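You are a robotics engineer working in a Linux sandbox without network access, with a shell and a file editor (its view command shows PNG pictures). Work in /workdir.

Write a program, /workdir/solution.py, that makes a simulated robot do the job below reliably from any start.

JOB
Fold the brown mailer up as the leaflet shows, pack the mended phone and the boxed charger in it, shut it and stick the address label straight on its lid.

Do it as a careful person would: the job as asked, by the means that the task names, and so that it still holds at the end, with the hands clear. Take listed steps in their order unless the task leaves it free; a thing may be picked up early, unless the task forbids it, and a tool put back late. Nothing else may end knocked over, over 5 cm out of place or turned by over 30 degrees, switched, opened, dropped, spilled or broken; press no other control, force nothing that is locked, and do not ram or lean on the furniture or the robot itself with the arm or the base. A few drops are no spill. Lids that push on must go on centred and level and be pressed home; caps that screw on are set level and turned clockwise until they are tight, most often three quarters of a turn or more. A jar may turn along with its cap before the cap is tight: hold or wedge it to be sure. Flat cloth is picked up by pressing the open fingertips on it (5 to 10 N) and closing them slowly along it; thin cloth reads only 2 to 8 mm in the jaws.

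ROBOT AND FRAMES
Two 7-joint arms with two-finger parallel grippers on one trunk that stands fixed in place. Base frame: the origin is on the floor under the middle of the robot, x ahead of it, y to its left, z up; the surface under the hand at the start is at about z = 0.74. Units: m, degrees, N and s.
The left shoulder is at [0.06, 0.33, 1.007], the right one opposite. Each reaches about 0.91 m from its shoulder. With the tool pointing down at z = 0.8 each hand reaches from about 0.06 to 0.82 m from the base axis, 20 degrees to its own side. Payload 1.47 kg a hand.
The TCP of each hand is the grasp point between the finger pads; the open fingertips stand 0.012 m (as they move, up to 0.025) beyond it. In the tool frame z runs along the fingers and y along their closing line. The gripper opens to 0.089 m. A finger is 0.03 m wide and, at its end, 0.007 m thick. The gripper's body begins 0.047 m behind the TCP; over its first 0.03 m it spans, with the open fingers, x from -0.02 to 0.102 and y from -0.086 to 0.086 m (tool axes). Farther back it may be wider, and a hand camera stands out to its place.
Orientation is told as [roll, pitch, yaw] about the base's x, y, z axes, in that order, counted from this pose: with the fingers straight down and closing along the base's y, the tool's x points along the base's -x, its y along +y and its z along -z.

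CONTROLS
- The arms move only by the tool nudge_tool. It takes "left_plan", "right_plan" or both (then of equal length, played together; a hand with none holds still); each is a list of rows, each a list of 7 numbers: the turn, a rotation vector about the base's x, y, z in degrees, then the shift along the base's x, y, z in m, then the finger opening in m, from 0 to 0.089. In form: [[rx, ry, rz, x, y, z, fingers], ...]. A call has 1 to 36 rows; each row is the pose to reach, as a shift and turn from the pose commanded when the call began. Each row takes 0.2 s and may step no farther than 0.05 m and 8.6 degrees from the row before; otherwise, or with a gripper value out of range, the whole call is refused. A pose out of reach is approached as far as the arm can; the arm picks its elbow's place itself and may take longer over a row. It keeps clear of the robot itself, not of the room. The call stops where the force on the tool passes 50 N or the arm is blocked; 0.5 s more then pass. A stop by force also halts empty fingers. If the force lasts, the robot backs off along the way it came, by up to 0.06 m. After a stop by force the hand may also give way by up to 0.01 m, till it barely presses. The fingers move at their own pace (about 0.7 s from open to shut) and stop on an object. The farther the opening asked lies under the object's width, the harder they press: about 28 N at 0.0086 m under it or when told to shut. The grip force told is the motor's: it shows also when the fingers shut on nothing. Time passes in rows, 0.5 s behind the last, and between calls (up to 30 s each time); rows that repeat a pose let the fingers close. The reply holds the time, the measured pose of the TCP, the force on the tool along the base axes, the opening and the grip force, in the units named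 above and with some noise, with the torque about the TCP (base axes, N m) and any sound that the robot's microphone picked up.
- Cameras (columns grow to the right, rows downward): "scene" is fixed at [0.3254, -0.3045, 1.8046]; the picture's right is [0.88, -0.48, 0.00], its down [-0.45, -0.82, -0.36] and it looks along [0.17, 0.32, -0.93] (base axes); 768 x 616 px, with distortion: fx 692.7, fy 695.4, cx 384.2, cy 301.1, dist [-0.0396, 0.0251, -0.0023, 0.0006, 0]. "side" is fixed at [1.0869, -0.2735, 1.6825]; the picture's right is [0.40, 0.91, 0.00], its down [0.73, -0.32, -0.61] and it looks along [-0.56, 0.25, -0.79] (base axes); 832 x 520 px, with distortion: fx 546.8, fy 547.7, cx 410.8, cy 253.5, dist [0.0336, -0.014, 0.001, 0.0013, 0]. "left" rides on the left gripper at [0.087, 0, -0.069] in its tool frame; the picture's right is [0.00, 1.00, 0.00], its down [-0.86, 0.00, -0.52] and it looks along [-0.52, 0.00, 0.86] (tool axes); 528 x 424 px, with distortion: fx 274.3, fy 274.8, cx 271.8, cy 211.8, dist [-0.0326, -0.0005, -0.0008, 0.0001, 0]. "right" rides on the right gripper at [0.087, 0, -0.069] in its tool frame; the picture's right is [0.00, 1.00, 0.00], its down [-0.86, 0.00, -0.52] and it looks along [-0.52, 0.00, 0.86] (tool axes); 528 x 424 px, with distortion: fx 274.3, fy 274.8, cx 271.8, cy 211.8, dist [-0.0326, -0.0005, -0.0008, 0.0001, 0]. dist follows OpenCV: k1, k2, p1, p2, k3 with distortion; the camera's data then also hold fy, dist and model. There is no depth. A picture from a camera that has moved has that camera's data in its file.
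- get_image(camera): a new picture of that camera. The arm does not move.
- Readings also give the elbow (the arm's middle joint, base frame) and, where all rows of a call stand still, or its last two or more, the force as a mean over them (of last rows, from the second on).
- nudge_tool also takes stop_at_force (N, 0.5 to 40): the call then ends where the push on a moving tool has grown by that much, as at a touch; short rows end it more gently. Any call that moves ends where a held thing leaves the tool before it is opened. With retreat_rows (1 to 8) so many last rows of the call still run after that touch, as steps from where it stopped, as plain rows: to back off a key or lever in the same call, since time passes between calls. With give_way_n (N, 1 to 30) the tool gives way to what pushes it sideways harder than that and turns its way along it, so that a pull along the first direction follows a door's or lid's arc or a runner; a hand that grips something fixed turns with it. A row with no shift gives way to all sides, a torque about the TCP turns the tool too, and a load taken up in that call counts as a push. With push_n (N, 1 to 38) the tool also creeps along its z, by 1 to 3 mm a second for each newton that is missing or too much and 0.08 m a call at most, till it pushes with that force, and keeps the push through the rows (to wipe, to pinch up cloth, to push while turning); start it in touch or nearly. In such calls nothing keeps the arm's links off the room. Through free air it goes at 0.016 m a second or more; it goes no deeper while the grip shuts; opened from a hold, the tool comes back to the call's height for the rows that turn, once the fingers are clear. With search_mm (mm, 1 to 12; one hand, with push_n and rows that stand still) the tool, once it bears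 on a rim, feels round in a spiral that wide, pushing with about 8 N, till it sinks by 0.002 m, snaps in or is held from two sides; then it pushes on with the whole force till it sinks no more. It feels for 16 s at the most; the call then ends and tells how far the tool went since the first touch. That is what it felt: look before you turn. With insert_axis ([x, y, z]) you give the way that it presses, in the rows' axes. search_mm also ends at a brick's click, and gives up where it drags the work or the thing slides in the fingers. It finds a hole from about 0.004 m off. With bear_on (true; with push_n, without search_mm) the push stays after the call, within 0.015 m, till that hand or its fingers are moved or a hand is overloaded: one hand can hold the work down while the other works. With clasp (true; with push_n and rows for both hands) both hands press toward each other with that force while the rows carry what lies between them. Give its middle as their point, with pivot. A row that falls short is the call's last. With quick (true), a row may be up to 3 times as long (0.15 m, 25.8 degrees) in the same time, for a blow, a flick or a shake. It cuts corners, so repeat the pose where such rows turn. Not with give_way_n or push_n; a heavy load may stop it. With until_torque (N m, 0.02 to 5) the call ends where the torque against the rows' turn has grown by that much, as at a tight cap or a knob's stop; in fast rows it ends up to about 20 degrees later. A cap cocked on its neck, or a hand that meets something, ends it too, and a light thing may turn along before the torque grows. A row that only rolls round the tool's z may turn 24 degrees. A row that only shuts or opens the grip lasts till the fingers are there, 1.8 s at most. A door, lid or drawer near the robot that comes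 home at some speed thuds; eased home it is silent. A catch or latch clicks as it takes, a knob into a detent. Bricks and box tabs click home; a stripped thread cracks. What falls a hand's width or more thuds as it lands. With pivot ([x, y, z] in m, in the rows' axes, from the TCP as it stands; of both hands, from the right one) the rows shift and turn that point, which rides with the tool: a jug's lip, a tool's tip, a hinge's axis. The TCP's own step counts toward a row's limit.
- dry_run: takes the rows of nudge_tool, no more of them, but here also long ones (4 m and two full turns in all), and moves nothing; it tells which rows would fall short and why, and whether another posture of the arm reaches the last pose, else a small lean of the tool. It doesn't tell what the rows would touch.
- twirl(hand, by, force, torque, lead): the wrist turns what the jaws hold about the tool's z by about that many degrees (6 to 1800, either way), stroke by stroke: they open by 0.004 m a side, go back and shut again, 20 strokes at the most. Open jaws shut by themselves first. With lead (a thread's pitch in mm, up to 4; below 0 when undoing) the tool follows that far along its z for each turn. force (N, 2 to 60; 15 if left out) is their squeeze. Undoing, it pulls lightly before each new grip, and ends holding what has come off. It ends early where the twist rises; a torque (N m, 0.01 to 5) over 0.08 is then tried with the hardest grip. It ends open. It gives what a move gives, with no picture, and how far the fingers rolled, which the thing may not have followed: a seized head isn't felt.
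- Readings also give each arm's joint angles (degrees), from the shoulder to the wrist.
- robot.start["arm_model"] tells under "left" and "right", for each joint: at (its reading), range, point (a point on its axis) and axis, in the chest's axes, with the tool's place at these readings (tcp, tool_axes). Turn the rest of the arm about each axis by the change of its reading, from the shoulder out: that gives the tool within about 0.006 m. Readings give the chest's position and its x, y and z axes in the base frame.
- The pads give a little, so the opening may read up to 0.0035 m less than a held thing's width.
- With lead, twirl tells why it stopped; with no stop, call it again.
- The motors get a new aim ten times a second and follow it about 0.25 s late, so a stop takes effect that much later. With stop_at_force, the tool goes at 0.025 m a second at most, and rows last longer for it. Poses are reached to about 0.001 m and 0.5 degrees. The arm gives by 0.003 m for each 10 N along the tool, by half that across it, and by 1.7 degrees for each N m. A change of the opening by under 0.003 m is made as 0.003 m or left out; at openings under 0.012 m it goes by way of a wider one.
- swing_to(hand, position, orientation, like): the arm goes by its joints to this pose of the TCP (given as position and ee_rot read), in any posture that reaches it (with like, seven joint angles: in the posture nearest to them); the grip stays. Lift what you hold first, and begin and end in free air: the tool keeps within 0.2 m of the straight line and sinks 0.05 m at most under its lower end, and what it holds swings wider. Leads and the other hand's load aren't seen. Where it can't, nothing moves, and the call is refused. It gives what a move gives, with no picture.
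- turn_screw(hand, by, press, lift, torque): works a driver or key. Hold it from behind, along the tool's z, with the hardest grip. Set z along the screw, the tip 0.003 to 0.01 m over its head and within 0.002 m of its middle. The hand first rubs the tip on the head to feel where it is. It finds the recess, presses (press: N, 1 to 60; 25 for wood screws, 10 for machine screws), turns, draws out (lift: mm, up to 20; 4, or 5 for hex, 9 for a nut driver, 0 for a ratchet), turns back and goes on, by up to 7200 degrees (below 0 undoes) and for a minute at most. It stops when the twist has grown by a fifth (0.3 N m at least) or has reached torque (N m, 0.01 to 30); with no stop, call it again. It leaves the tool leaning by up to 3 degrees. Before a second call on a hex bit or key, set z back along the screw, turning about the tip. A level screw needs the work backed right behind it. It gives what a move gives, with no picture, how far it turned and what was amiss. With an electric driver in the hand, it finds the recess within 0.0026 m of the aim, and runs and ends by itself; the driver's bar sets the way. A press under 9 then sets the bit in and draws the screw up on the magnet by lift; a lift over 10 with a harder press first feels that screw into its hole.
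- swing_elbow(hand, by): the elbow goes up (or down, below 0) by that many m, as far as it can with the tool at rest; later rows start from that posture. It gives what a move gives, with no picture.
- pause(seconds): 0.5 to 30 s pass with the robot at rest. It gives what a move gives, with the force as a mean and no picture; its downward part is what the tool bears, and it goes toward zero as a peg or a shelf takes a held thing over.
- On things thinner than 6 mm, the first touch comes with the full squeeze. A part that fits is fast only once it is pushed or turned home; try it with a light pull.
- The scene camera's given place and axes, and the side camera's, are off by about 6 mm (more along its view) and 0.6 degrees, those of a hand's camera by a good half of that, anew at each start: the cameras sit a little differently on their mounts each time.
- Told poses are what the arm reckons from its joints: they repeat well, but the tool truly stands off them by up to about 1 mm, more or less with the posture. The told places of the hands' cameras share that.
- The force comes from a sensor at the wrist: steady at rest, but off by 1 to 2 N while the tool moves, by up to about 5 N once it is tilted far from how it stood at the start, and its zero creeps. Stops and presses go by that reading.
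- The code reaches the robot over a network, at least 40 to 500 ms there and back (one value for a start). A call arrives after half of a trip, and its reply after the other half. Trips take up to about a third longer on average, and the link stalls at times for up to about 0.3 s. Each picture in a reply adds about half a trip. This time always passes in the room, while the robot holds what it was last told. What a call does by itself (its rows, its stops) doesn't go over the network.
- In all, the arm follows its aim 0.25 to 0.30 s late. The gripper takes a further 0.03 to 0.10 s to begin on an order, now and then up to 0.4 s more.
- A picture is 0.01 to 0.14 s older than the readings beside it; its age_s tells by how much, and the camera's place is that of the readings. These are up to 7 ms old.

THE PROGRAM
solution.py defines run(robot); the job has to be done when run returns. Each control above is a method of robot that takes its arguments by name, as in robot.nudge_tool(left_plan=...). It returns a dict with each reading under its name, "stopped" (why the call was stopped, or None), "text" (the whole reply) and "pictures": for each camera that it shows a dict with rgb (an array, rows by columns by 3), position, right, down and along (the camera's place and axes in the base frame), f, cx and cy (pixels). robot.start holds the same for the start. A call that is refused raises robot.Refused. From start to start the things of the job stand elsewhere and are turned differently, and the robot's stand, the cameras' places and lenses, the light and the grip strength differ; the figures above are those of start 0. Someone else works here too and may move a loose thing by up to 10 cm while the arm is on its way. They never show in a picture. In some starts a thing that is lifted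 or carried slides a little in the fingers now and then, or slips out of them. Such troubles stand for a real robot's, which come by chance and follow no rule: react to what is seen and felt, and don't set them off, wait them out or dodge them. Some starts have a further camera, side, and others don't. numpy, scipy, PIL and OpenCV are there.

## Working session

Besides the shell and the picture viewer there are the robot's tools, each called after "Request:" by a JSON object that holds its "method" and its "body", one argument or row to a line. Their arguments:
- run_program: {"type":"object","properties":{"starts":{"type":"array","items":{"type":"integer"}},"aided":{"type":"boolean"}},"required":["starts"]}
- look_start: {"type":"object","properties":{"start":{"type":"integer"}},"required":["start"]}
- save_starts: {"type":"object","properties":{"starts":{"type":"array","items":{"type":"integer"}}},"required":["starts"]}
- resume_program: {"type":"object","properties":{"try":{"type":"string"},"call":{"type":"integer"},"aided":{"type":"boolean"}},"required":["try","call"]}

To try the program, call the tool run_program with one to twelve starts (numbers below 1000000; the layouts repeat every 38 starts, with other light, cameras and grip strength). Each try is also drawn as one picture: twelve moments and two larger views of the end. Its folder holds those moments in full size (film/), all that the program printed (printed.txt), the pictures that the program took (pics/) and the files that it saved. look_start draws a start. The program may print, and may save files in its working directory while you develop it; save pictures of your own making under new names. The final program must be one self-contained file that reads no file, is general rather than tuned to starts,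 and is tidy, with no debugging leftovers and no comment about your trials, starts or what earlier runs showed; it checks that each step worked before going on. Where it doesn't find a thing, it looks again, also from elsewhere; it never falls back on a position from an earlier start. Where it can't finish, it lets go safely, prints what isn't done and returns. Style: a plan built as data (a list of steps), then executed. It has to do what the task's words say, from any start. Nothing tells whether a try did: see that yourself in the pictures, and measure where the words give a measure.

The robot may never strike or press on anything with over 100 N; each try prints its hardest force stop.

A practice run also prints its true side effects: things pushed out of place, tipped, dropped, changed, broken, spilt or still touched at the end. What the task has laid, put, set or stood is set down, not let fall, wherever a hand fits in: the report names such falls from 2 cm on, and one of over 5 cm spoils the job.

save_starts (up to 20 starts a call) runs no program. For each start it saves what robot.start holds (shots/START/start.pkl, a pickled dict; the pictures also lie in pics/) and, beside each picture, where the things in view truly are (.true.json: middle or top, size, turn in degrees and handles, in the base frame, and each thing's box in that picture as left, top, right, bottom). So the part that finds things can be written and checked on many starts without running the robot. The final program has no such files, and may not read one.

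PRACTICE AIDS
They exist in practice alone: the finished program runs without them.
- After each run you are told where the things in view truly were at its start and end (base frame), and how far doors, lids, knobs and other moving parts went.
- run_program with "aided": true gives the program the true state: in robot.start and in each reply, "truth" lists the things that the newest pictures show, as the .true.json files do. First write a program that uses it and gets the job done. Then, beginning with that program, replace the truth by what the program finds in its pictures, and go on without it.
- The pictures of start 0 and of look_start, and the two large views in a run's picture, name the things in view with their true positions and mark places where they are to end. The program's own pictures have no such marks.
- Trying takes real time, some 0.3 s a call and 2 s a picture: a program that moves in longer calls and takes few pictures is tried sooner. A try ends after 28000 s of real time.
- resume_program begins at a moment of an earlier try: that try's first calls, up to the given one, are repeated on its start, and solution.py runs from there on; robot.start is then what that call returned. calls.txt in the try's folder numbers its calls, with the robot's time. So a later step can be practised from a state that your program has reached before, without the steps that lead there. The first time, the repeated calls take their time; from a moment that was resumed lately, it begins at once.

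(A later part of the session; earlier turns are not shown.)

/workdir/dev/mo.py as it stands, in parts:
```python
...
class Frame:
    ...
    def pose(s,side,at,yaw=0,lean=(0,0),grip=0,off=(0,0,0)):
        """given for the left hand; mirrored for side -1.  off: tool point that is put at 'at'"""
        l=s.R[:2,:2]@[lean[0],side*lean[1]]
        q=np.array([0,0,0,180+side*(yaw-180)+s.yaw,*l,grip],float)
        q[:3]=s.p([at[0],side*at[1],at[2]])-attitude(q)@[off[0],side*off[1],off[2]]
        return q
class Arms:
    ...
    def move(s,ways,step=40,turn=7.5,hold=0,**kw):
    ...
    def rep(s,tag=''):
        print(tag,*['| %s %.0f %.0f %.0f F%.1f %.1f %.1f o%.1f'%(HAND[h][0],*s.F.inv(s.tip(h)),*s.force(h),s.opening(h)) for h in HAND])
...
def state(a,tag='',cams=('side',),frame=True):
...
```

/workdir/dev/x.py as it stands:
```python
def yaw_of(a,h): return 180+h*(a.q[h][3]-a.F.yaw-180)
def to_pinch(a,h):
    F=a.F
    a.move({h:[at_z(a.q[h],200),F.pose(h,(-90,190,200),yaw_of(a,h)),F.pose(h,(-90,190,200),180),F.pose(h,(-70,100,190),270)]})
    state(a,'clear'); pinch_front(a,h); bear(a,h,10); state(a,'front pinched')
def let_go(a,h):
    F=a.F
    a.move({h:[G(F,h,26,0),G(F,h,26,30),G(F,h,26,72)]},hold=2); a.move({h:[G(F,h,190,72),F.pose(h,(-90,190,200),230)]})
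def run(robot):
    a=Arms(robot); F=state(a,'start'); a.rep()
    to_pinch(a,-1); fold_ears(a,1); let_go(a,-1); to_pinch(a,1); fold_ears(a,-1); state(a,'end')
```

Request:
{"method": "resume_program", "body": {
  "try": "036_start5",
  "call": 64,
  "aided": true
}}

```text
start 5: the program ran to its end; ended at 243 s after 56 calls; force stops 0; side effects: post box front is still touched; picture: runs/039_start5/film.png
truly, at the start (base frame, m): brown mailer middle [0.543, 0.072, 0.741], turned -89.0 degrees; mended phone middle [0.687, -0.282, 0.754], turned 139.0 degrees; brown mailer inside top [0.547, 0.072, 0.743], turned -89.0 degrees; boxed charger middle [0.764, -0.194, 0.756], turned 139.0 degrees; address label middle [0.672, 0.381, 0.815], turned -55.0 degrees; brown mailer left front ear middle [0.461, 0.183, 0.741], turned to -0.0 degrees (shut 90.0, open 0.0); brown mailer front wall middle [0.461, 0.071, 0.741], turned to 0.0 degrees (shut 90.0, open 0.0); brown mailer left outer wall middle [0.541, 0.196, 0.741], turned to -0.0 degrees (shut 90.0, open 0.0); brown mailer left wall top middle [0.541, 0.229, 0.741], turned to -0.0 degrees (shut 90.0, open 0.0); brown mailer left inner wall middle [0.54, 0.262, 0.741], turned to -0.0 degrees (shut 90.0, open 0.0); brown mailer left back ear middle [0.622, 0.185, 0.741], turned to 0.0 degrees (shut 90.0, open 0.0); brown mailer right front ear middle [0.463, -0.042, 0.741], turned to -0.0 degrees (shut 90.0, open 0.0); brown mailer back wall middle [0.625, 0.073, 0.741], turned to -0.0 degrees (shut 90.0, open 0.0); brown mailer right outer wall middle [0.544, -0.052, 0.741], turned to -0.0 degrees (shut 90.0, open 0.0); brown mailer right wall top middle [0.544, -0.086, 0.741], turned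 to -0.0 degrees (shut 90.0, open 0.0); brown mailer left lid wing middle [0.704, 0.178, 0.741], turned to 0.0 degrees (shut 90.0, open 0.0)
truly, at the end (base frame, m): brown mailer middle [0.506, 0.004, 0.741], turned -93.0 degrees; mended phone middle [0.687, -0.282, 0.754], turned 139.0 degrees; brown mailer inside top [0.51, 0.004, 0.743], turned -93.0 degrees; boxed charger middle [0.764, -0.194, 0.756], turned 139.0 degrees; address label middle [0.672, 0.381, 0.815], turned -55.0 degrees; brown mailer front wall middle [0.454, 0.006, 0.772], turned to 88.9 degrees (shut 90.0, open 0.0); brown mailer left front ear middle [0.48, 0.103, 0.771], turned to 69.5 degrees (shut 90.0, open 0.0); brown mailer right inner wall middle [0.497, -0.187, 0.742], turned to -0.0 degrees (shut 90.0, open 0.0); brown mailer right wall top middle [0.499, -0.154, 0.742], turned to 0.3 degrees (shut 90.0, open 0.0); brown mailer left outer wall middle [0.512, 0.128, 0.742], turned to 0.0 degrees (shut 90.0, open 0.0); brown mailer left back ear middle [0.552, 0.095, 0.777], turned to 82.7 degrees (shut 90.0, open 0.0); brown mailer right outer wall middle [0.501, -0.12, 0.742], turned to 0.0 degrees (shut 90.0, open 0.0); brown mailer right front ear middle [0.472, -0.09, 0.771], turned to 75.8 degrees (shut 90.0, open 0.0); brown mailer left wall top middle [0.514, 0.162, 0.742], turned to 0.3 degrees (shut 90.0, open 0.0); brown mailer back wall middle [0.569, 0.001, 0.77], turned to 69.5 degrees (shut 90.0, open 0.0); brown mailer right back ear middle [0.543, -0.091, 0.777], turned to 81.6 degrees (shut 90.0, open 0.0)
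truly, parts that move: brown mailer left front ear turns from 90 (shut) to 0 (open) degrees: -0 at the start, -0 to 161.5 on the way, 69.5 at the end; brown mailer front wall turns from 90 (shut) to 0 (open) degrees: 0 at the start, -0.5 to 129.8 on the way, 88.9 at the end; brown mailer left outer wall turns from 90 (shut) to 0 (open) degrees: -0 at the start, -0 to 0.1 on the way, 0 at the end; brown mailer left wall top turns from 90 (shut) to 0 (open) degrees: -0 at the start, -0 to 0.3 on the way, 0.3 at the end; brown mailer left inner wall turns from 90 (shut) to 0 (open) degrees: -0 at the start, -0 to -0 on the way, -0 at the end; brown mailer left back ear turns from 90 (shut) to 0 (open) degrees: 0 at the start, -36.4 to 152 on the way, 82.7 at the end; brown mailer right front ear turns from 90 (shut) to 0 (open) degrees: -0 at the start, -0 to 158.1 on the way, 75.8 at the end; brown mailer back wall turns from 90 (shut) to 0 (open) degrees: -0 at the start, -0 to 93.9 on the way, 69.5 at the end
## start [0.503, 0.004, 0.741] -94.0 0 F=70 B=84 lid=-12 lbe=-36 rbe=-36
 | l -93 164 170 F0.7 0.1 0.4 o0.0 | r 21 -48 4 F-1.4 -1.2 21.4 o0.0
## clear [0.501, 0.003, 0.741] -94.0 0 F=70 lid=-12
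pinched | l -91 165 170 F0.3 0.0 0.1 o0.0 | r -50 -52 26 F-0.8 -2.3 5.0 o2.8
## front pinched [0.502, 0.002, 0.741] -93.0 0 F=90 B=83 lid=-12 rbe=-36
   J [  20   22  -18  137   79   64 -146] [-15  29  53 124 -36  42 155]
ear | l -30 66 22 F1.8 0.4 -0.5 o0.0 | r -51 -51 26 F-1.1 -2.4 10.5 o2.8
## ear [0.503, 0.002, 0.741] -94.0 0 F=90 B=83 lfe=162 lbe=-36
## free [0.503, 0.002, 0.741] -94.0 0 F=90 B=83 lfe=84 lbe=-36
ear | l -30 66 21 F1.3 0.3 -0.1 o0.0 | r -51 -51 26 F-0.8 -2.2 10.5 o2.8
## ear [0.503, 0.002, 0.741] -94.0 0 F=90 B=83 lfe=161 lbe=-36
## free [0.503, 0.002, 0.741] -94.0 0 F=90 B=83 lfe=88 lbe=-36
ear | l 33 66 21 F-0.6 1.3 -1.2 o0.0 | r -51 -51 26 F-0.2 -2.2 10.2 o3.2
## ear [0.504, 0.002, 0.742] -94.0 0 F=90 B=80 lid=-12 lfe=88 lbe=152
## free [0.503, 0.002, 0.741] -94.0 0 F=90 B=80 lfe=69 lbe=79
ear | l 33 66 21 F-0.8 0.6 -0.8 o0.0 | r -51 -50 26 F-0.2 -1.8 10.0 o3.2
## ear [0.503, 0.002, 0.742] -94.0 1 F=90 B=76 lid=-12 lfe=88 lbe=152
## free [0.503, 0.002, 0.741] -94.0 0 F=90 B=79 lfe=69 lbe=83
## clear [0.504, 0.003, 0.741] -93.0 0 F=71 lid=-12 lfe=69 lbe=83
pinched | l -50 52 26 F0.1 0.7 4.2 o3.2 | r -95 -190 195 F-0.2 -0.1 0.0 o0.0
## front pinched [0.507, 0.003, 0.741] -93.0 0 F=89 B=79 lid=-13 lfe=69 lbe=83
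   J [ 16  20  18 126 -11  34 130] [   1   19    6  143   85   52 -147]
ear | l -52 51 12 F-0.6 1.5 8.9 o3.2 | r -31 -66 22 F0.8 -1.4 -0.3 o0.0
## ear [0.507, 0.004, 0.741] -93.0 0 F=89 B=79 lfe=69 rfe=158 lbe=83 rbe=-35
## free [0.507, 0.004, 0.741] -93.0 0 F=89 B=79 lfe=69 rfe=82 lbe=83 rbe=-35
ear | l -52 51 9 F-0.4 0.8 8.5 o3.2 | r -31 -66 21 F1.3 -1.2 -0.5 o0.0
## ear [0.506, 0.004, 0.741] -93.0 0 F=89 B=79 lfe=69 rfe=158 lbe=83 rbe=-35
## free [0.506, 0.004, 0.741] -93.0 0 F=89 B=79 lfe=69 rfe=86 lbe=83 rbe=-35
ear | l -51 51 8 F0.7 0.0 7.3 o3.2 | r 32 -65 21 F-1.3 0.1 -1.1 o0.0
## ear [0.507, 0.004, 0.742] -92.0 0 F=89 B=79 lfe=70 rfe=86 lbe=83 rbe=153 rw=2
## free [0.507, 0.004, 0.741] -93.0 0 F=89 B=79 lfe=70 rfe=75 lbe=83 rbe=79
ear | l -52 51 8 F0.4 0.1 7.2 o2.8 | r 32 -65 22 F-0.6 -0.3 0.4 o0.0
## ear [0.507, 0.004, 0.741] -93.0 0 F=89 B=70 lfe=70 rfe=78 lbe=83 rbe=148
## free [0.507, 0.004, 0.741] -93.0 0 F=89 lfe=70 rfe=76 lbe=83 rbe=82
## end [0.506, 0.004, 0.741] -93.0 0 F=89 B=70 lfe=70 rfe=76 lbe=83 rbe=82
```

```bash
cd /workdir
cat >> dev/x.py <<'E'
def run(robot):
    a=Arms(robot); F=state(a,'start'); a.rep(); h=-1
    P=lambda u,z=112,v=122:F.pose(h,(u,v,z),180)
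    a.move({h:[F.pose(h,(-15,200,200),120,(0,30)),F.pose(h,(0,200,200),180),P(135,200,190),P(135,112,190),P(135)]})
    for u in (90,78,70,60,50):
        a.move({h:[P(u)]},step=10,hold=2); a.rep('push'); state(a,'push %d'%u,cams=('scene',),frame=False)
        a.move({h:[P(115)]},step=10,hold=2); state(a,'free',cams=('scene','side'),frame=False)
E
cat dev/mo.py dev/s1.py dev/s2.py dev/x.py > solution.py; tail -1 runs/039_start5/calls.txt
```

```text
120 243.4 s get_image
```

Request:
{"method": "resume_program", "body": {
  "try": "039_start5",
  "call": 120,
  "aided": true
}}

```text
start 5: the program ran to its end; ended at 270 s after 27 calls; force stops 0; side effects: post box front is still touched; picture: runs/040_start5/film.png
truly, at the start (base frame, m): brown mailer middle [0.543, 0.072, 0.741], turned -89.0 degrees; mended phone middle [0.687, -0.282, 0.754], turned 139.0 degrees; brown mailer inside top [0.547, 0.072, 0.743], turned -89.0 degrees; boxed charger middle [0.764, -0.194, 0.756], turned 139.0 degrees; address label middle [0.672, 0.381, 0.815], turned -55.0 degrees; brown mailer left front ear middle [0.461, 0.183, 0.741], turned to -0.0 degrees (shut 90.0, open 0.0); brown mailer front wall middle [0.461, 0.071, 0.741], turned to 0.0 degrees (shut 90.0, open 0.0); brown mailer left outer wall middle [0.541, 0.196, 0.741], turned to -0.0 degrees (shut 90.0, open 0.0); brown mailer left wall top middle [0.541, 0.229, 0.741], turned to -0.0 degrees (shut 90.0, open 0.0); brown mailer left inner wall middle [0.54, 0.262, 0.741], turned to -0.0 degrees (shut 90.0, open 0.0); brown mailer left back ear middle [0.622, 0.185, 0.741], turned to 0.0 degrees (shut 90.0, open 0.0); brown mailer right front ear middle [0.463, -0.042, 0.741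], turned to -0.0 degrees (shut 90.0, open 0.0); brown mailer back wall middle [0.625, 0.073, 0.741], turned to -0.0 degrees (shut 90.0, open 0.0); brown mailer right outer wall middle [0.544, -0.052, 0.741], turned to -0.0 degrees (shut 90.0, open 0.0); brown mailer right wall top middle [0.544, -0.086, 0.741], turned to -0.0 degrees (shut 90.0, open 0.0); brown mailer left lid wing middle [0.704, 0.178, 0.741], turned to 0.0 degrees (shut 90.0, open 0.0)
truly, at the end (base frame, m): brown mailer middle [0.506, 0.006, 0.741], turned -92.0 degrees; mended phone middle [0.687, -0.282, 0.754], turned 139.0 degrees; brown mailer inside top [0.51, 0.005, 0.743], turned -92.0 degrees; boxed charger middle [0.764, -0.194, 0.756], turned 139.0 degrees; address label middle [0.672, 0.381, 0.815], turned -55.0 degrees; brown mailer right lid wing middle [0.587, -0.101, 0.847], turned to 11.8 degrees (shut 90.0, open 0.0); brown mailer front wall middle [0.454, 0.008, 0.772], turned to 89.0 degrees (shut 90.0, open 0.0); brown mailer left front ear middle [0.479, 0.105, 0.771], turned to 69.5 degrees (shut 90.0, open 0.0); brown mailer left outer wall middle [0.511, 0.129, 0.742], turned to 0.2 degrees (shut 90.0, open 0.0); brown mailer left back ear middle [0.547, 0.097, 0.775], turned to 82.7 degrees (shut 90.0, open 0.0); brown mailer back wall middle [0.565, 0.003, 0.771], turned to 76.1 degrees (shut 90.0, open 0.0); brown mailer left wall top middle [0.513, 0.163, 0.742], turned to 0.3 degrees (shut 90.0, open 0.0); brown mailer tuck flap middle [0.63, 0.001, 0.914], turned to -0.0 degrees (shut 90.0, open 0.0); brown mailer lid middle [0.595, 0.002, 0.845], turned to -13.1 degrees (shut 90.0, open 0.0); brown mailer right back ear middle [0.54, -0.089, 0.775], turned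 to 81.5 degrees (shut 90.0, open 0.0); brown mailer right front ear middle [0.473, -0.089, 0.771], turned to 75.8 degrees (shut 90.0, open 0.0)
truly, parts that move: brown mailer left front ear turns from 90 (shut) to 0 (open) degrees: -0 at the start, -0 to 161.5 on the way, 69.5 at the end; brown mailer front wall turns from 90 (shut) to 0 (open) degrees: 0 at the start, 0 to 90.4 on the way, 89 at the end; brown mailer left outer wall turns from 90 (shut) to 0 (open) degrees: -0 at the start, -0 to 0.2 on the way, 0.2 at the end; brown mailer left wall top turns from 90 (shut) to 0 (open) degrees: -0 at the start, -0 to 0.3 on the way, 0.3 at the end; brown mailer left inner wall turns from 90 (shut) to 0 (open) degrees: -0 at the start, -0 to -0 on the way, -0 at the end; brown mailer left back ear turns from 90 (shut) to 0 (open) degrees: 0 at the start, -36.4 to 152 on the way, 82.7 at the end; brown mailer right front ear turns from 90 (shut) to 0 (open) degrees: -0 at the start, -0 to 158.1 on the way, 75.8 at the end; brown mailer back wall turns from 90 (shut) to 0 (open) degrees: -0 at the start, -0 to 92.7 on the way, 76.1 at the end
## start [0.506, 0.004, 0.741] -93.0 0 F=89 B=70 lfe=70 rfe=76 lbe=83 rbe=82
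 | l -52 50 8 F0.3 0.5 7.1 o2.8 | r -17 -179 58 F0.2 -0.5 0.1 o0.0
push | l -52 51 8 F0.2 0.4 6.8 o3.2 | r 92 -122 115 F1.8 -1.2 4.1 o0.0
## push 90 [0.506, 0.004, 0.741] -93.0 0 F=89 B=89 lid=-21 tuck=-3 lfe=70 rfe=76 lbe=83 rbe=82 rw=11
## free [0.506, 0.004, 0.741] -93.0 0 F=89 B=79 lid=-17 tuck=-2 lfe=70 rfe=76 lbe=83 rbe=82 rw=4
push | l -52 51 8 F0.1 0.5 6.7 o2.8 | r 80 -123 115 F1.6 -2.6 4.7 o0.0
## push 78 [0.506, 0.004, 0.741] -93.0 0 F=89 B=93 lid=-21 tuck=-4 lfe=70 rfe=76 lbe=83 rbe=82 rw=15
## free [0.507, 0.005, 0.741] -92.0 0 F=89 B=79 lid=-17 tuck=-2 lfe=70 rfe=76 lbe=83 rbe=82 rw=4
push | l -52 51 7 F0.0 0.6 6.7 o3.2 | r 71 -123 114 F1.2 -1.8 3.5 o0.0
## push 70 [0.506, 0.005, 0.741] -92.0 0 F=89 B=93 lid=-17 tuck=-2 lfe=70 rfe=76 lbe=83 rbe=82 rw=22
## free [0.507, 0.005, 0.741] -92.0 0 F=89 B=78 lid=-16 lfe=70 rfe=76 lbe=83 rbe=82 rw=7
push | l -52 51 8 F0.2 0.8 6.6 o3.2 | r 61 -124 113 F0.8 -2.7 3.2 o0.0
## push 60 [0.507, 0.005, 0.741] -92.0 0 F=89 B=93 lid=-12 tuck=-2 lfe=70 rfe=76 lbe=83 rbe=82 rw=26
## free [0.507, 0.005, 0.741] -92.0 0 F=89 B=77 lid=-14 lfe=70 rfe=76 lbe=83 rbe=82 rw=10
push | l -52 51 7 F-0.5 1.5 7.0 o3.2 | r 51 -123 112 F1.4 -3.7 2.3 o0.0
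## push 50 [0.506, 0.005, 0.741] -93.0 0 F=89 B=93 lid=-8 tuck=-2 lfe=70 rfe=76 lbe=83 rbe=82 rw=30
## free [0.506, 0.006, 0.741] -92.0 0 F=89 B=76 lid=-13 lfe=70 rfe=76 lbe=83 rbe=82 rw=12
```

```bash
cd /workdir; ls; wc dev/*.py
```

```text
dev
pics
runs
shots
solution.py
start0
  103   486  6303 dev/base.py
   15    23   802 dev/e1.py
    6    13   336 dev/e10.py
   14    44   804 dev/e2.py
   23    62  1455 dev/e3.py
   22    66  1634 dev/e3b.py
   25    62  1818 dev/e4.py
   33    79  2057 dev/e5.py
   29    67  2252 dev/e6.py
   41    98  3110 dev/e7.py
   29    79  2142 dev/e8.py
   15    47   857 dev/e9.py
   16    33   767 dev/edge0.py
   23   117  1264 dev/geo.py
   29    74  1402 dev/kin.py
   28    81  1928 dev/lay.py
   24    71  1269 dev/lib.py
  121   501  6970 dev/mo.py
   13    56   761 dev/mont.py
    5    11   247 dev/o.py
   11    28   476 dev/o2.py
   77   248  4726 dev/s1.py
   38   116  2496 dev/s2.py
   15    51   614 dev/summ.py
   13    43   711 dev/t1.py
   12    35   753 dev/t2.py
   18    48  1063 dev/x.py
  798  2639 49017 total
```

```bash
cd /workdir; cat dev/mo.py; cat dev/s1.py; cat dev/s2.py; cat dev/x.py
```

```text
import numpy as np, cv2, time
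from collections import namedtuple
from scipy.spatial.transform import Rotation as Rot
TABLE=740.0
X,Y,Z=np.eye(3)
DOWN=np.diag([-1.,1.,-1.])
HAND={1:'left',-1:'right'}
def rot(axis,deg): return Rot.from_rotvec(np.asarray(axis,float)*np.radians(deg)).as_matrix()
def cosd(a): return np.cos(np.radians(a))
def sind(a): return np.sin(np.radians(a))
def tip_reach(g): return np.interp(g,[0,4,15,30,50,70,89],[24.1,24.5,25.2,24.8,22.9,18.7,12.3])
# pose vector: tip x,y,z (mm), yaw, lean toward x, lean toward y (deg), opening (mm)
def attitude(q): return rot([-q[5],q[4],0],1)@rot(Z,q[3])@DOWN
def tcp(q):
    R=attitude(q); return q[:3]-R[:,2]*tip_reach(q[6]),R
def angle(A,B): return np.degrees(Rot.from_matrix(A@B.T).magnitude())
def pose_like(q,tip,R):
    q=q.copy(); q[:3]=tip; u=-R[:,2]
    q[4:6]=u[:2]/max(np.hypot(*u[:2]),1e-9)*np.degrees(np.arccos(np.clip(u[2],-1,1)))
    M=rot([-q[5],q[4],0],-1)@R@DOWN; q[3]+=(np.degrees(np.arctan2(M[1,0],M[0,0]))-q[3]+180)%360-180
    return q
def turned(q,about,axis,deg):
    M=rot(axis,deg); return pose_like(q,about+M@(q[:3]-about),M@attitude(q))
class Frame:
    def __init__(s,x,y,yaw): s.o=np.array([x,y,TABLE]); s.yaw=yaw; s.R=rot(Z,yaw)
    def p(s,u): return s.o+np.asarray(u,float)@s.R.T
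    def inv(s,p): return (np.asarray(p)-s.o)@s.R
    def pose(s,side,at,yaw=0,lean=(0,0),grip=0,off=(0,0,0)):
        """given for the left hand; mirrored for side -1.  off: tool point that is put at 'at'"""
        l=s.R[:2,:2]@[lean[0],side*lean[1]]
        q=np.array([0,0,0,180+side*(yaw-180)+s.yaw,*l,grip],float)
        q[:3]=s.p([at[0],side*at[1],at[2]])-attitude(q)@[off[0],side*off[1],off[2]]
        return q
class Arms:
    def __init__(s,robot):
        s.r=robot; s.now=robot.start; s.q={}; s.aim={}; s.F=None
        for h in HAND:
            s.q[h]=np.zeros(7); p,R=s.measured(h); j=s.now[HAND[h]+'_joint angles']
            s.q[h][6]=min(89,1000*s.now[HAND[h]+'_opening'])
            s.q[h][6]*=s.q[h][6]>4; s.q[h][3]=s.guess_yaw(h); s.sync(h)
    def guess_yaw(s,h):
        j=s.now[HAND[h]+'_joint angles']; p,R=s.measured(h)
        az=np.degrees(np.arctan2(p[1]-330*h,p[0]-60))
        return 180+az+h*(j[6]+j[4]*cosd(j[5]))
    def measured(s,h): return 1000*np.array(s.now[HAND[h]+'_position']),Rot.from_euler('xyz',s.now[HAND[h]+'_ee_rot'],degrees=True).as_matrix()@DOWN
    def opening(s,h): return 1000*s.now[HAND[h]+'_opening']
    def force(s,h): return np.array(s.now[HAND[h]+'_ft_force'])
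    def tip(s,h):
        p,R=s.measured(h); return p+R[:,2]*tip_reach(s.opening(h))
    def sync(s,h):
        p,R=s.aim[h]=s.measured(h); s.q[h]=pose_like(s.q[h],p+R[:,2]*tip_reach(s.q[h][6]),R)
    def move(s,ways,step=40,turn=7.5,hold=0,**kw):
        n=max(map(len,ways.values())); cur={h:s.q[h] for h in ways}; rows=[]
        for i in range(n):
            to={h:np.array(w[min(i,len(w)-1)],float) for h,w in ways.items()}
            need=max(max(np.linalg.norm(tcp(to[h])[0]-tcp(cur[h])[0])/step,np.linalg.norm(to[h][3:6]-cur[h][3:6])/turn) for h in ways)
            k=max(1,int(np.ceil(need-1e-6)))
            rows+=[{h:cur[h]+(to[h]-cur[h])*j/k for h in ways} for j in range(1,k+1)]; cur=to
        rows+=[rows[-1]]*hold
        while rows:
            n=next((i for i,r in enumerate(rows[:36]) if any(angle(attitude(r[h]),s.aim[h][1])>170 for h in ways)),36)
            part,rows=rows[:n],rows[n:]; plans={}
            for h in ways:
                p0,R0=s.aim[h]
                plans[HAND[h]+'_plan']=[[*np.degrees(Rot.from_matrix(tcp(r[h])[1]@R0.T).as_rotvec()).tolist(),*((tcp(r[h])[0]-p0)/1000).tolist(),float(np.clip(r[h][6],0,89))/1000] for r in part]
            s.now=s.r.nudge_tool(**plans,**kw)
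            for h in ways: s.q[h]=part[-1][h]; s.aim[h]=tcp(s.q[h])
            notes=[l for l in s.now['text'].split('\n') if not l.startswith(('clock','left_','right_','chest','left joints','right joints','stopped in row','stops so far'))]
            if notes: print('  note:',str(notes)[:400])
            short=any('short' in l for l in notes)
            if s.now['stopped'] or short or 'push_n' in kw:
                for h in ways: s.sync(h)
                if s.now['stopped'] or short:
                    if s.now['stopped'] and 'as was asked' not in s.now['stopped']: print('  stopped:',s.now['stopped'][:200])
                    return False
        return True
    def shifted(s,h,d=(0,0,0),grip=None):
        q=s.q[h].copy(); q[:3]+=d
        if grip is not None: q[6]=grip
        return q
    def reach(s,h,way,**kw):
        s.move({h:way},hold=1,**kw); s.sync(h)
    def press(s,h,q,force=20):
        hover=q.copy(); hover[2]+=4
        s.reach(h,[hover]); s.move({h:[s.shifted(h)]},hold=6,push_n=force,bear_on=True,insert_axis=[0,0,-1])
    def lift(s,h,by=30):
        s.move({h:[s.shifted(h,(0,0,by))]},step=15,hold=1); s.sync(h)
    def look(s,cam):
        s.img=s.r.get_image(camera=cam); return s.img['pictures'][cam]
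    def rep(s,tag=''):
        print(tag,*['| %s %.0f %.0f %.0f F%.1f %.1f %.1f o%.1f'%(HAND[h][0],*s.F.inv(s.tip(h)),*s.force(h),s.opening(h)) for h in HAND])
    def joints(s): print('   J',*[np.round(s.now[HAND[h]+'_joint angles']).astype(int) for h in HAND])
def lowest(q):
    c=np.array([[x,sy*(q[6]/2+y),0] for x in(-15,15) for sy in(-1,1) for y in(0,6.5)])
    return (c@attitude(q).T)[:,2].min()
def on(q,z):
    q=q.copy(); q[2]=TABLE+z-lowest(q); return q
def up(q,d):
    q=q.copy(); q[2]+=d; return q
def at_z(q,z):
    q=q.copy(); q[2]=TABLE+z; return q
def things(r): return {t['name']:t for t in r.get('truth',[])}
SH={'front wall':'F','back wall':'B','lid':'lid','tuck flap':'tuck','left front ear':'lfe','right front ear':'rfe','left back ear':'lbe','right back ear':'rbe','left outer wall':'lo','left wall top':'lt','left inner wall':'li','right outer wall':'ro','right wall top':'rt','right inner wall':'ri','left lid wing':'lw','right lid wing':'rw'}
def true_frame(T):
    m=T['brown mailer']; yaw=m['yaw']+90
    pts=[(T['brown mailer '+k]['pivot'][:2],v) for k,v in (('left outer wall',(0,.0933)),('right outer wall',(0,-.0933)),('front wall',(-.0515,0)),('back wall',(.0515,0))) if 'brown mailer '+k in T]+[(m['centre'][:2],(0,0))]
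    A=np.array([p for p,_ in pts]); B=np.array([v for _,v in pts])
    if np.ptp(B,axis=0).max()>0.15:
        a=A-A.mean(0); c=B-B.mean(0); yaw=np.degrees(np.arctan2((c[:,0]*a[:,1]-c[:,1]*a[:,0]).sum(),(a*c).sum()))
    o=1000*(A.mean(0)-rot(Z,yaw)[:2,:2]@B.mean(0))
    return Frame(o[0],o[1],yaw)
def state(a,tag='',cams=('side',),frame=True):
    T={}
    for c in cams:
        a.look(c); T.update(things(a.img))
    m=T.get('brown mailer',{})
    if frame and m: a.F=true_frame(T)
    a.A={v:T['brown mailer '+k]['now'] for k,v in SH.items() if 'brown mailer '+k in T}; a.T=T
    if tag: print('##',tag,m.get('centre'),m.get('yaw'),m.get('tilt'),' '.join('%s=%.0f'%kv for kv in a.A.items() if abs(kv[1])>1.5))
    return a.F
W=Frame(0,0,0)
def park(a,yaws):
    a.move({h:[at_z(a.q[h],260),W.pose(h,(420,230,260),yaws[h])] for h in yaws},hold=1)
    for h in yaws: a.sync(h)
def drag(a,goal):
    for i in range(3):
        F=state(a,'drag')
        if np.hypot(*(F.o-goal.o)[:2])<5 and abs(F.yaw-goal.yaw)<1.5: break
        def P(F,h):
            q=F.pose(h,(20,125,3),180,grip=0); q[3]-=F.yaw*0; return q
        a.move({h:[up(P(F,h),60),up(P(F,h),4)] for h in HAND},hold=1)
        a.move({h:[a.shifted(h)] for h in HAND},hold=4,push_n=6)
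        n=int(max(np.hypot(*(F.o-goal.o)[:2]),abs(F.yaw-goal.yaw)*2.2)/6)+1
        def Q(t,h):
            q=P(Frame(*(F.o+(goal.o-F.o)*t)[:2],F.yaw+(goal.yaw-F.yaw)*t),h); q[2]=a.q[h][2]; return q
        a.move({h:[Q(t,h) for t in np.linspace(0,1.0,n+1)[1:]] for h in HAND},hold=1,push_n=6); a.rep('dragged')
        a.move({h:[a.shifted(h,(0,0,60))] for h in HAND},hold=1)
        for h in HAND: a.sync(h)
def arc(c,r,angles,sign=1,n=0):
    """points at r from the crease c=(u,z); angle 0 along sign*u; n outward of the panel"""
    return [(c[0]+sign*(r*cosd(t)+n*sind(t)),c[1]+r*sind(t)-n*cosd(t)) for t in angles]

def raise_base(a):
    F=a.F
    hold=on(F.pose(-1,(95,30,3),90,(15,5)),3)
    S=lambda u,z,yaw=-90:a.F.pose(1,(u,-30,z),yaw,(-45,0),off=(0,6.5,0))
    a.move({-1:[up(hold,150),up(hold,150),up(hold,20)],1:[F.pose(1,(-60,60,150),60),S(-130,100,0),S(-160,40)]})
    a.press(-1,hold,22); a.rep('hold'); state(a,'held'); a.joints()
    a.reach(1,[S(-130,-35)]); a.move({1:[S(-90,-35)]},hold=1)
    a.move({1:[S(*p) for p in arc((51.5,1.5),142,np.arange(0,101,4),-1,1.5)]},step=15,hold=1); a.rep('raised'); a.joints()
    a.move({1:[S(*p) for p in arc((51.5,1.5),142,np.arange(100,29,-6),-1,1.5)]+[S(-150,90)]},step=20)
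def lay_base(a):
    a.lift(-1,30)
    P=lambda u,z:a.F.pose(-1,(u,30,z),90)
    a.move({-1:[P(110,150)]+[P(*p) for p in arc((51.5,1.5),85,np.arange(75,4,-5),-1,-8)]},step=20,hold=1); a.lift(-1,40); state(a,'laid')
def bend_back(a):
    F=a.F
    hold=on(F.pose(1,(-30,-20,3),-85,(-55,0)),3)
    a.move({-1:[at_z(a.q[-1],230),F.pose(-1,(60,104,230),180),F.pose(-1,(190,104,200),270)],1:[a.q[1],a.q[1],up(hold,40)]})
    a.press(1,hold,22); a.rep('hold'); F=state(a,'held'); a.joints()
    def P(b,r=134,v=104): return F.pose(-1,(65.5+151*cosd(b),104,151*sind(b)-np.interp(b,(50,90),(32,17))) if b<90 else (59.5+r*cosd(b),v,r*sind(b)+2),270)
    a.reach(-1,[F.pose(-1,(195,104,65),270)])
    a.move({-1:[P(b) for b in np.arange(41,130,4)]},step=15,hold=1); a.rep('130'); state(a,'bent',frame=False)
    a.move({-1:[P(128,100,60),P(130,54,25)]},step=15)
    B=lambda u,z:F.pose(-1,(u,25,z),270)
    for i in range(2):
        a.move({-1:[B(25,43),B(15,30)]},step=12,hold=1)
        a.move({-1:[B(10,30)]},step=1,hold=6,push_n=28); a.rep('pressed'); state(a,'bent',frame=False)
        a.move({-1:[B(18,38),B(35,50),B(70,55),B(125,55)]},step=15,hold=2); state(a,'free')
        if i==0: a.move({-1:[B(60,50)]},step=20)
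def fold_front(a):
    F=a.F
    a.lift(1,25)
    hold=on(F.pose(-1,(14,50,3),10,(-5,0)),3)
    S=lambda u,z:a.F.pose(1,(u,45,z),-90,(-45,0),off=(0,6.5,0))
    a.move({1:[S(-160,60)],-1:[at_z(a.q[-1],260),F.pose(-1,(0,100,260),120),F.pose(-1,(-20,50,240),10),F.pose(-1,(-20,50,60),10),up(hold,20)]})
    a.press(-1,hold,22); a.rep('hold'); F=state(a,'held'); a.joints()
    a.reach(1,[S(-130,-35)]); a.move({1:[S(-90,-35),S(-90,10),S(-100,14)]},step=12)
    A=lambda angles:[S(*p) for p in arc((-51.5,1.5),50,angles,-1,2)]
    a.move({1:A(np.arange(25,140,6))},step=12,hold=1); a.rep('130'); state(a,'bent',frame=False)
    for i in range(2): a.move({1:A([125,110,95,110,125,138])},step=20,hold=1)
    a.move({1:A([125,110,95,80])+[S(-110,70),S(-120,130)]}); state(a,'free')
    a.move({1:[F.pose(1,(-120,80,170),0,(-45,0)),F.pose(1,(-80,150,170),90),F.pose(1,(-80,170,170),180)]})
    a.lift(-1,30)
def fold_ears(a,h):
    F=a.F
    def E(k,e,v,z=33): return F.pose(h,(k*(45-e),v,z),100,(0,55),off=(15,0,0))
    a.reach(h,[at_z(a.q[h],200),F.pose(h,(-90,190,200),150),E(-1,-30,150,110),E(-1,-30,114)]); a.joints()
    for k,last in ((-1,17),(1,10)):
        path=[(0,116),(18,114),(30,104),(36,90),(34,76),(27,64),(last,57)]
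        for i in range(2):
            a.move({h:[E(k,*p) for p in path[3*i:]]},step=10,hold=2); a.rep('ear'); state(a,'ear',frame=False)
            a.move({h:[E(k,*p) for p in ((27,64),(34,76),(36,90),(36,112))]},step=15,hold=1); state(a,'free',frame=False)
        a.move({h:[E(k,36,150)]+([E(1,-55,150),E(1,-55,112)] if k<0 else [E(1,60,170,70)])},step=20)
def run(robot):
    a=Arms(robot)
    park(a,{1:180,-1:180}); drag(a,Frame(430+67,0,0))
    raise_base(a); lay_base(a); bend_back(a); fold_front(a); fold_ears(a,1); fold_ears(a,-1)
def G(F,h,z,g,u=-51.5): return F.pose(h,(u,52,z),270,grip=g)
def pinch_front(a,h):
    F=a.F
    a.reach(h,[G(F,h,110,72),G(F,h,24,72)])
    a.move({h:[G(F,h,24,g) for g in (60,48,36,24,12,0)]},hold=3); a.rep('pinched')
def bear(a,h,force): a.move({h:[a.shifted(h)]},hold=5,push_n=force,bear_on=True,insert_axis=[0,0,-1])
def raise_flap(a,h):
    F=a.F; U=-14
    def K(e,g,r=104): return F.pose(h,(U,93.3+r*cosd(e),1.5+r*sind(e)),180,(0,min(58,98-e)),g)
    T=lambda t,g=0:G(F,-h,24+103*sind(t),g,51.5-103*cosd(t))
    S=lambda v,z,g:F.pose(h,(U,v,z),180,(0,58),g)
    a.move({h:[at_z(a.q[h],200),F.pose(h,(-60,220,200),180),S(250,120,44),S(248,38,44)]})
    a.move({-h:[T(t) for t in range(4,29,4)]},hold=2); a.rep('tilted'); state(a,'tilted',frame=False); a.joints()
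    a.move({h:[S(187,36,44)]},step=15,hold=1); a.rep('fork'); state(a,'fork',frame=False)
    a.move({-h:[T(t) for t in (24,20,16,12,8,4,1)]},hold=1); state(a,'down',frame=False)
    a.move({-h:[T(1,20),G(F,-h,24,50,-58)]},hold=1)
    a.press(-h,G(F,-h,3,50,-58),12); a.rep('level'); state(a,'level',frame=False)
    a.move({h:[S(190,36,26),K(22,8)]},hold=3); a.rep('closed'); state(a,'closed',frame=False)
    a.move({h:[K(e,8) for e in np.arange(28,60,6)]},hold=1); a.rep('mid'); state(a,'mid',frame=False)
    a.move({h:[K(e,8) for e in np.arange(62,93,6)]},hold=1); a.rep('top'); state(a,'top',frame=False); a.joints()
    a.move({h:[K(e,20) for e in np.arange(86,49,-6)]+[K(48,20,150)]},hold=1); state(a,'raised')
def roll(a,h):
    F=a.F; U=4
    def R(P,O):
        P,O=np.array(P,float),np.array(O,float); d=P-O
        return F.pose(h,(U,*(P+O)/2),180,(0,np.degrees(np.arctan2(d[1],-d[0]))),np.hypot(*d))
    top=lambda f,r=30:(93.3-r*sind(f),62.5+r*cosd(f))
    a.move({h:[at_z(a.q[h],200),F.pose(h,(U,230,120),180,(0,60),45),R((188,75),(210,36))]})
    a.move({h:[R((v-22,z+39),(v,z)) for v,z in ((150,36),(120,45),(96,45))]},step=10,hold=1); a.rep('in'); state(a,'in',frame=False)
    for way in ([R(top(60),(95,45)),R(top(90),(95,45))],[R(top(105),(95,41)),R(top(120),(95,39))],[R(top(135,31),(95,38)),R(top(148,29),(95,38))]):
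        a.move({h:way},step=5,turn=5,hold=1); a.rep('roll'); state(a,'roll',frame=False)
    a.joints()
    P=lambda z,g=0:F.pose(h,(U,90,z),180,(0,0),g)
    a.move({h:[P(37)]},hold=4); a.rep('pinch'); state(a,'pinched',frame=False)
    a.move({h:[P(37,30)]},hold=3); a.rep('open'); state(a,'open',frame=False)
def run(robot):
    a=Arms(robot); F=state(a,'start')
    raise_flap(a,1)
def yaw_of(a,h): return 180+h*(a.q[h][3]-a.F.yaw-180)
def to_pinch(a,h):
    F=a.F
    a.move({h:[at_z(a.q[h],200),F.pose(h,(-90,190,200),yaw_of(a,h)),F.pose(h,(-90,190,200),180),F.pose(h,(-70,100,190),270)]})
    state(a,'clear'); pinch_front(a,h); bear(a,h,10); state(a,'front pinched')
def let_go(a,h):
    F=a.F
    a.move({h:[G(F,h,26,0),G(F,h,26,30),G(F,h,26,72)]},hold=2); a.move({h:[G(F,h,190,72),F.pose(h,(-90,190,200),230)]})
def run(robot):
    a=Arms(robot); F=state(a,'start'); a.rep()
    to_pinch(a,-1); fold_ears(a,1); let_go(a,-1); to_pinch(a,1); fold_ears(a,-1); state(a,'end')
def run(robot):
    a=Arms(robot); F=state(a,'start'); a.rep(); h=-1
    P=lambda u,z=112,v=122:F.pose(h,(u,v,z),180)
    a.move({h:[F.pose(h,(-15,200,200),120,(0,30)),F.pose(h,(0,200,200),180),P(135,200,190),P(135,112,190),P(135)]})
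    for u in (90,78,70,60,50):
        a.move({h:[P(u)]},step=10,hold=2); a.rep('push'); state(a,'push %d'%u,cams=('scene',),frame=False)
        a.move({h:[P(115)]},step=10,hold=2); state(a,'free',cams=('scene','side'),frame=False)
```

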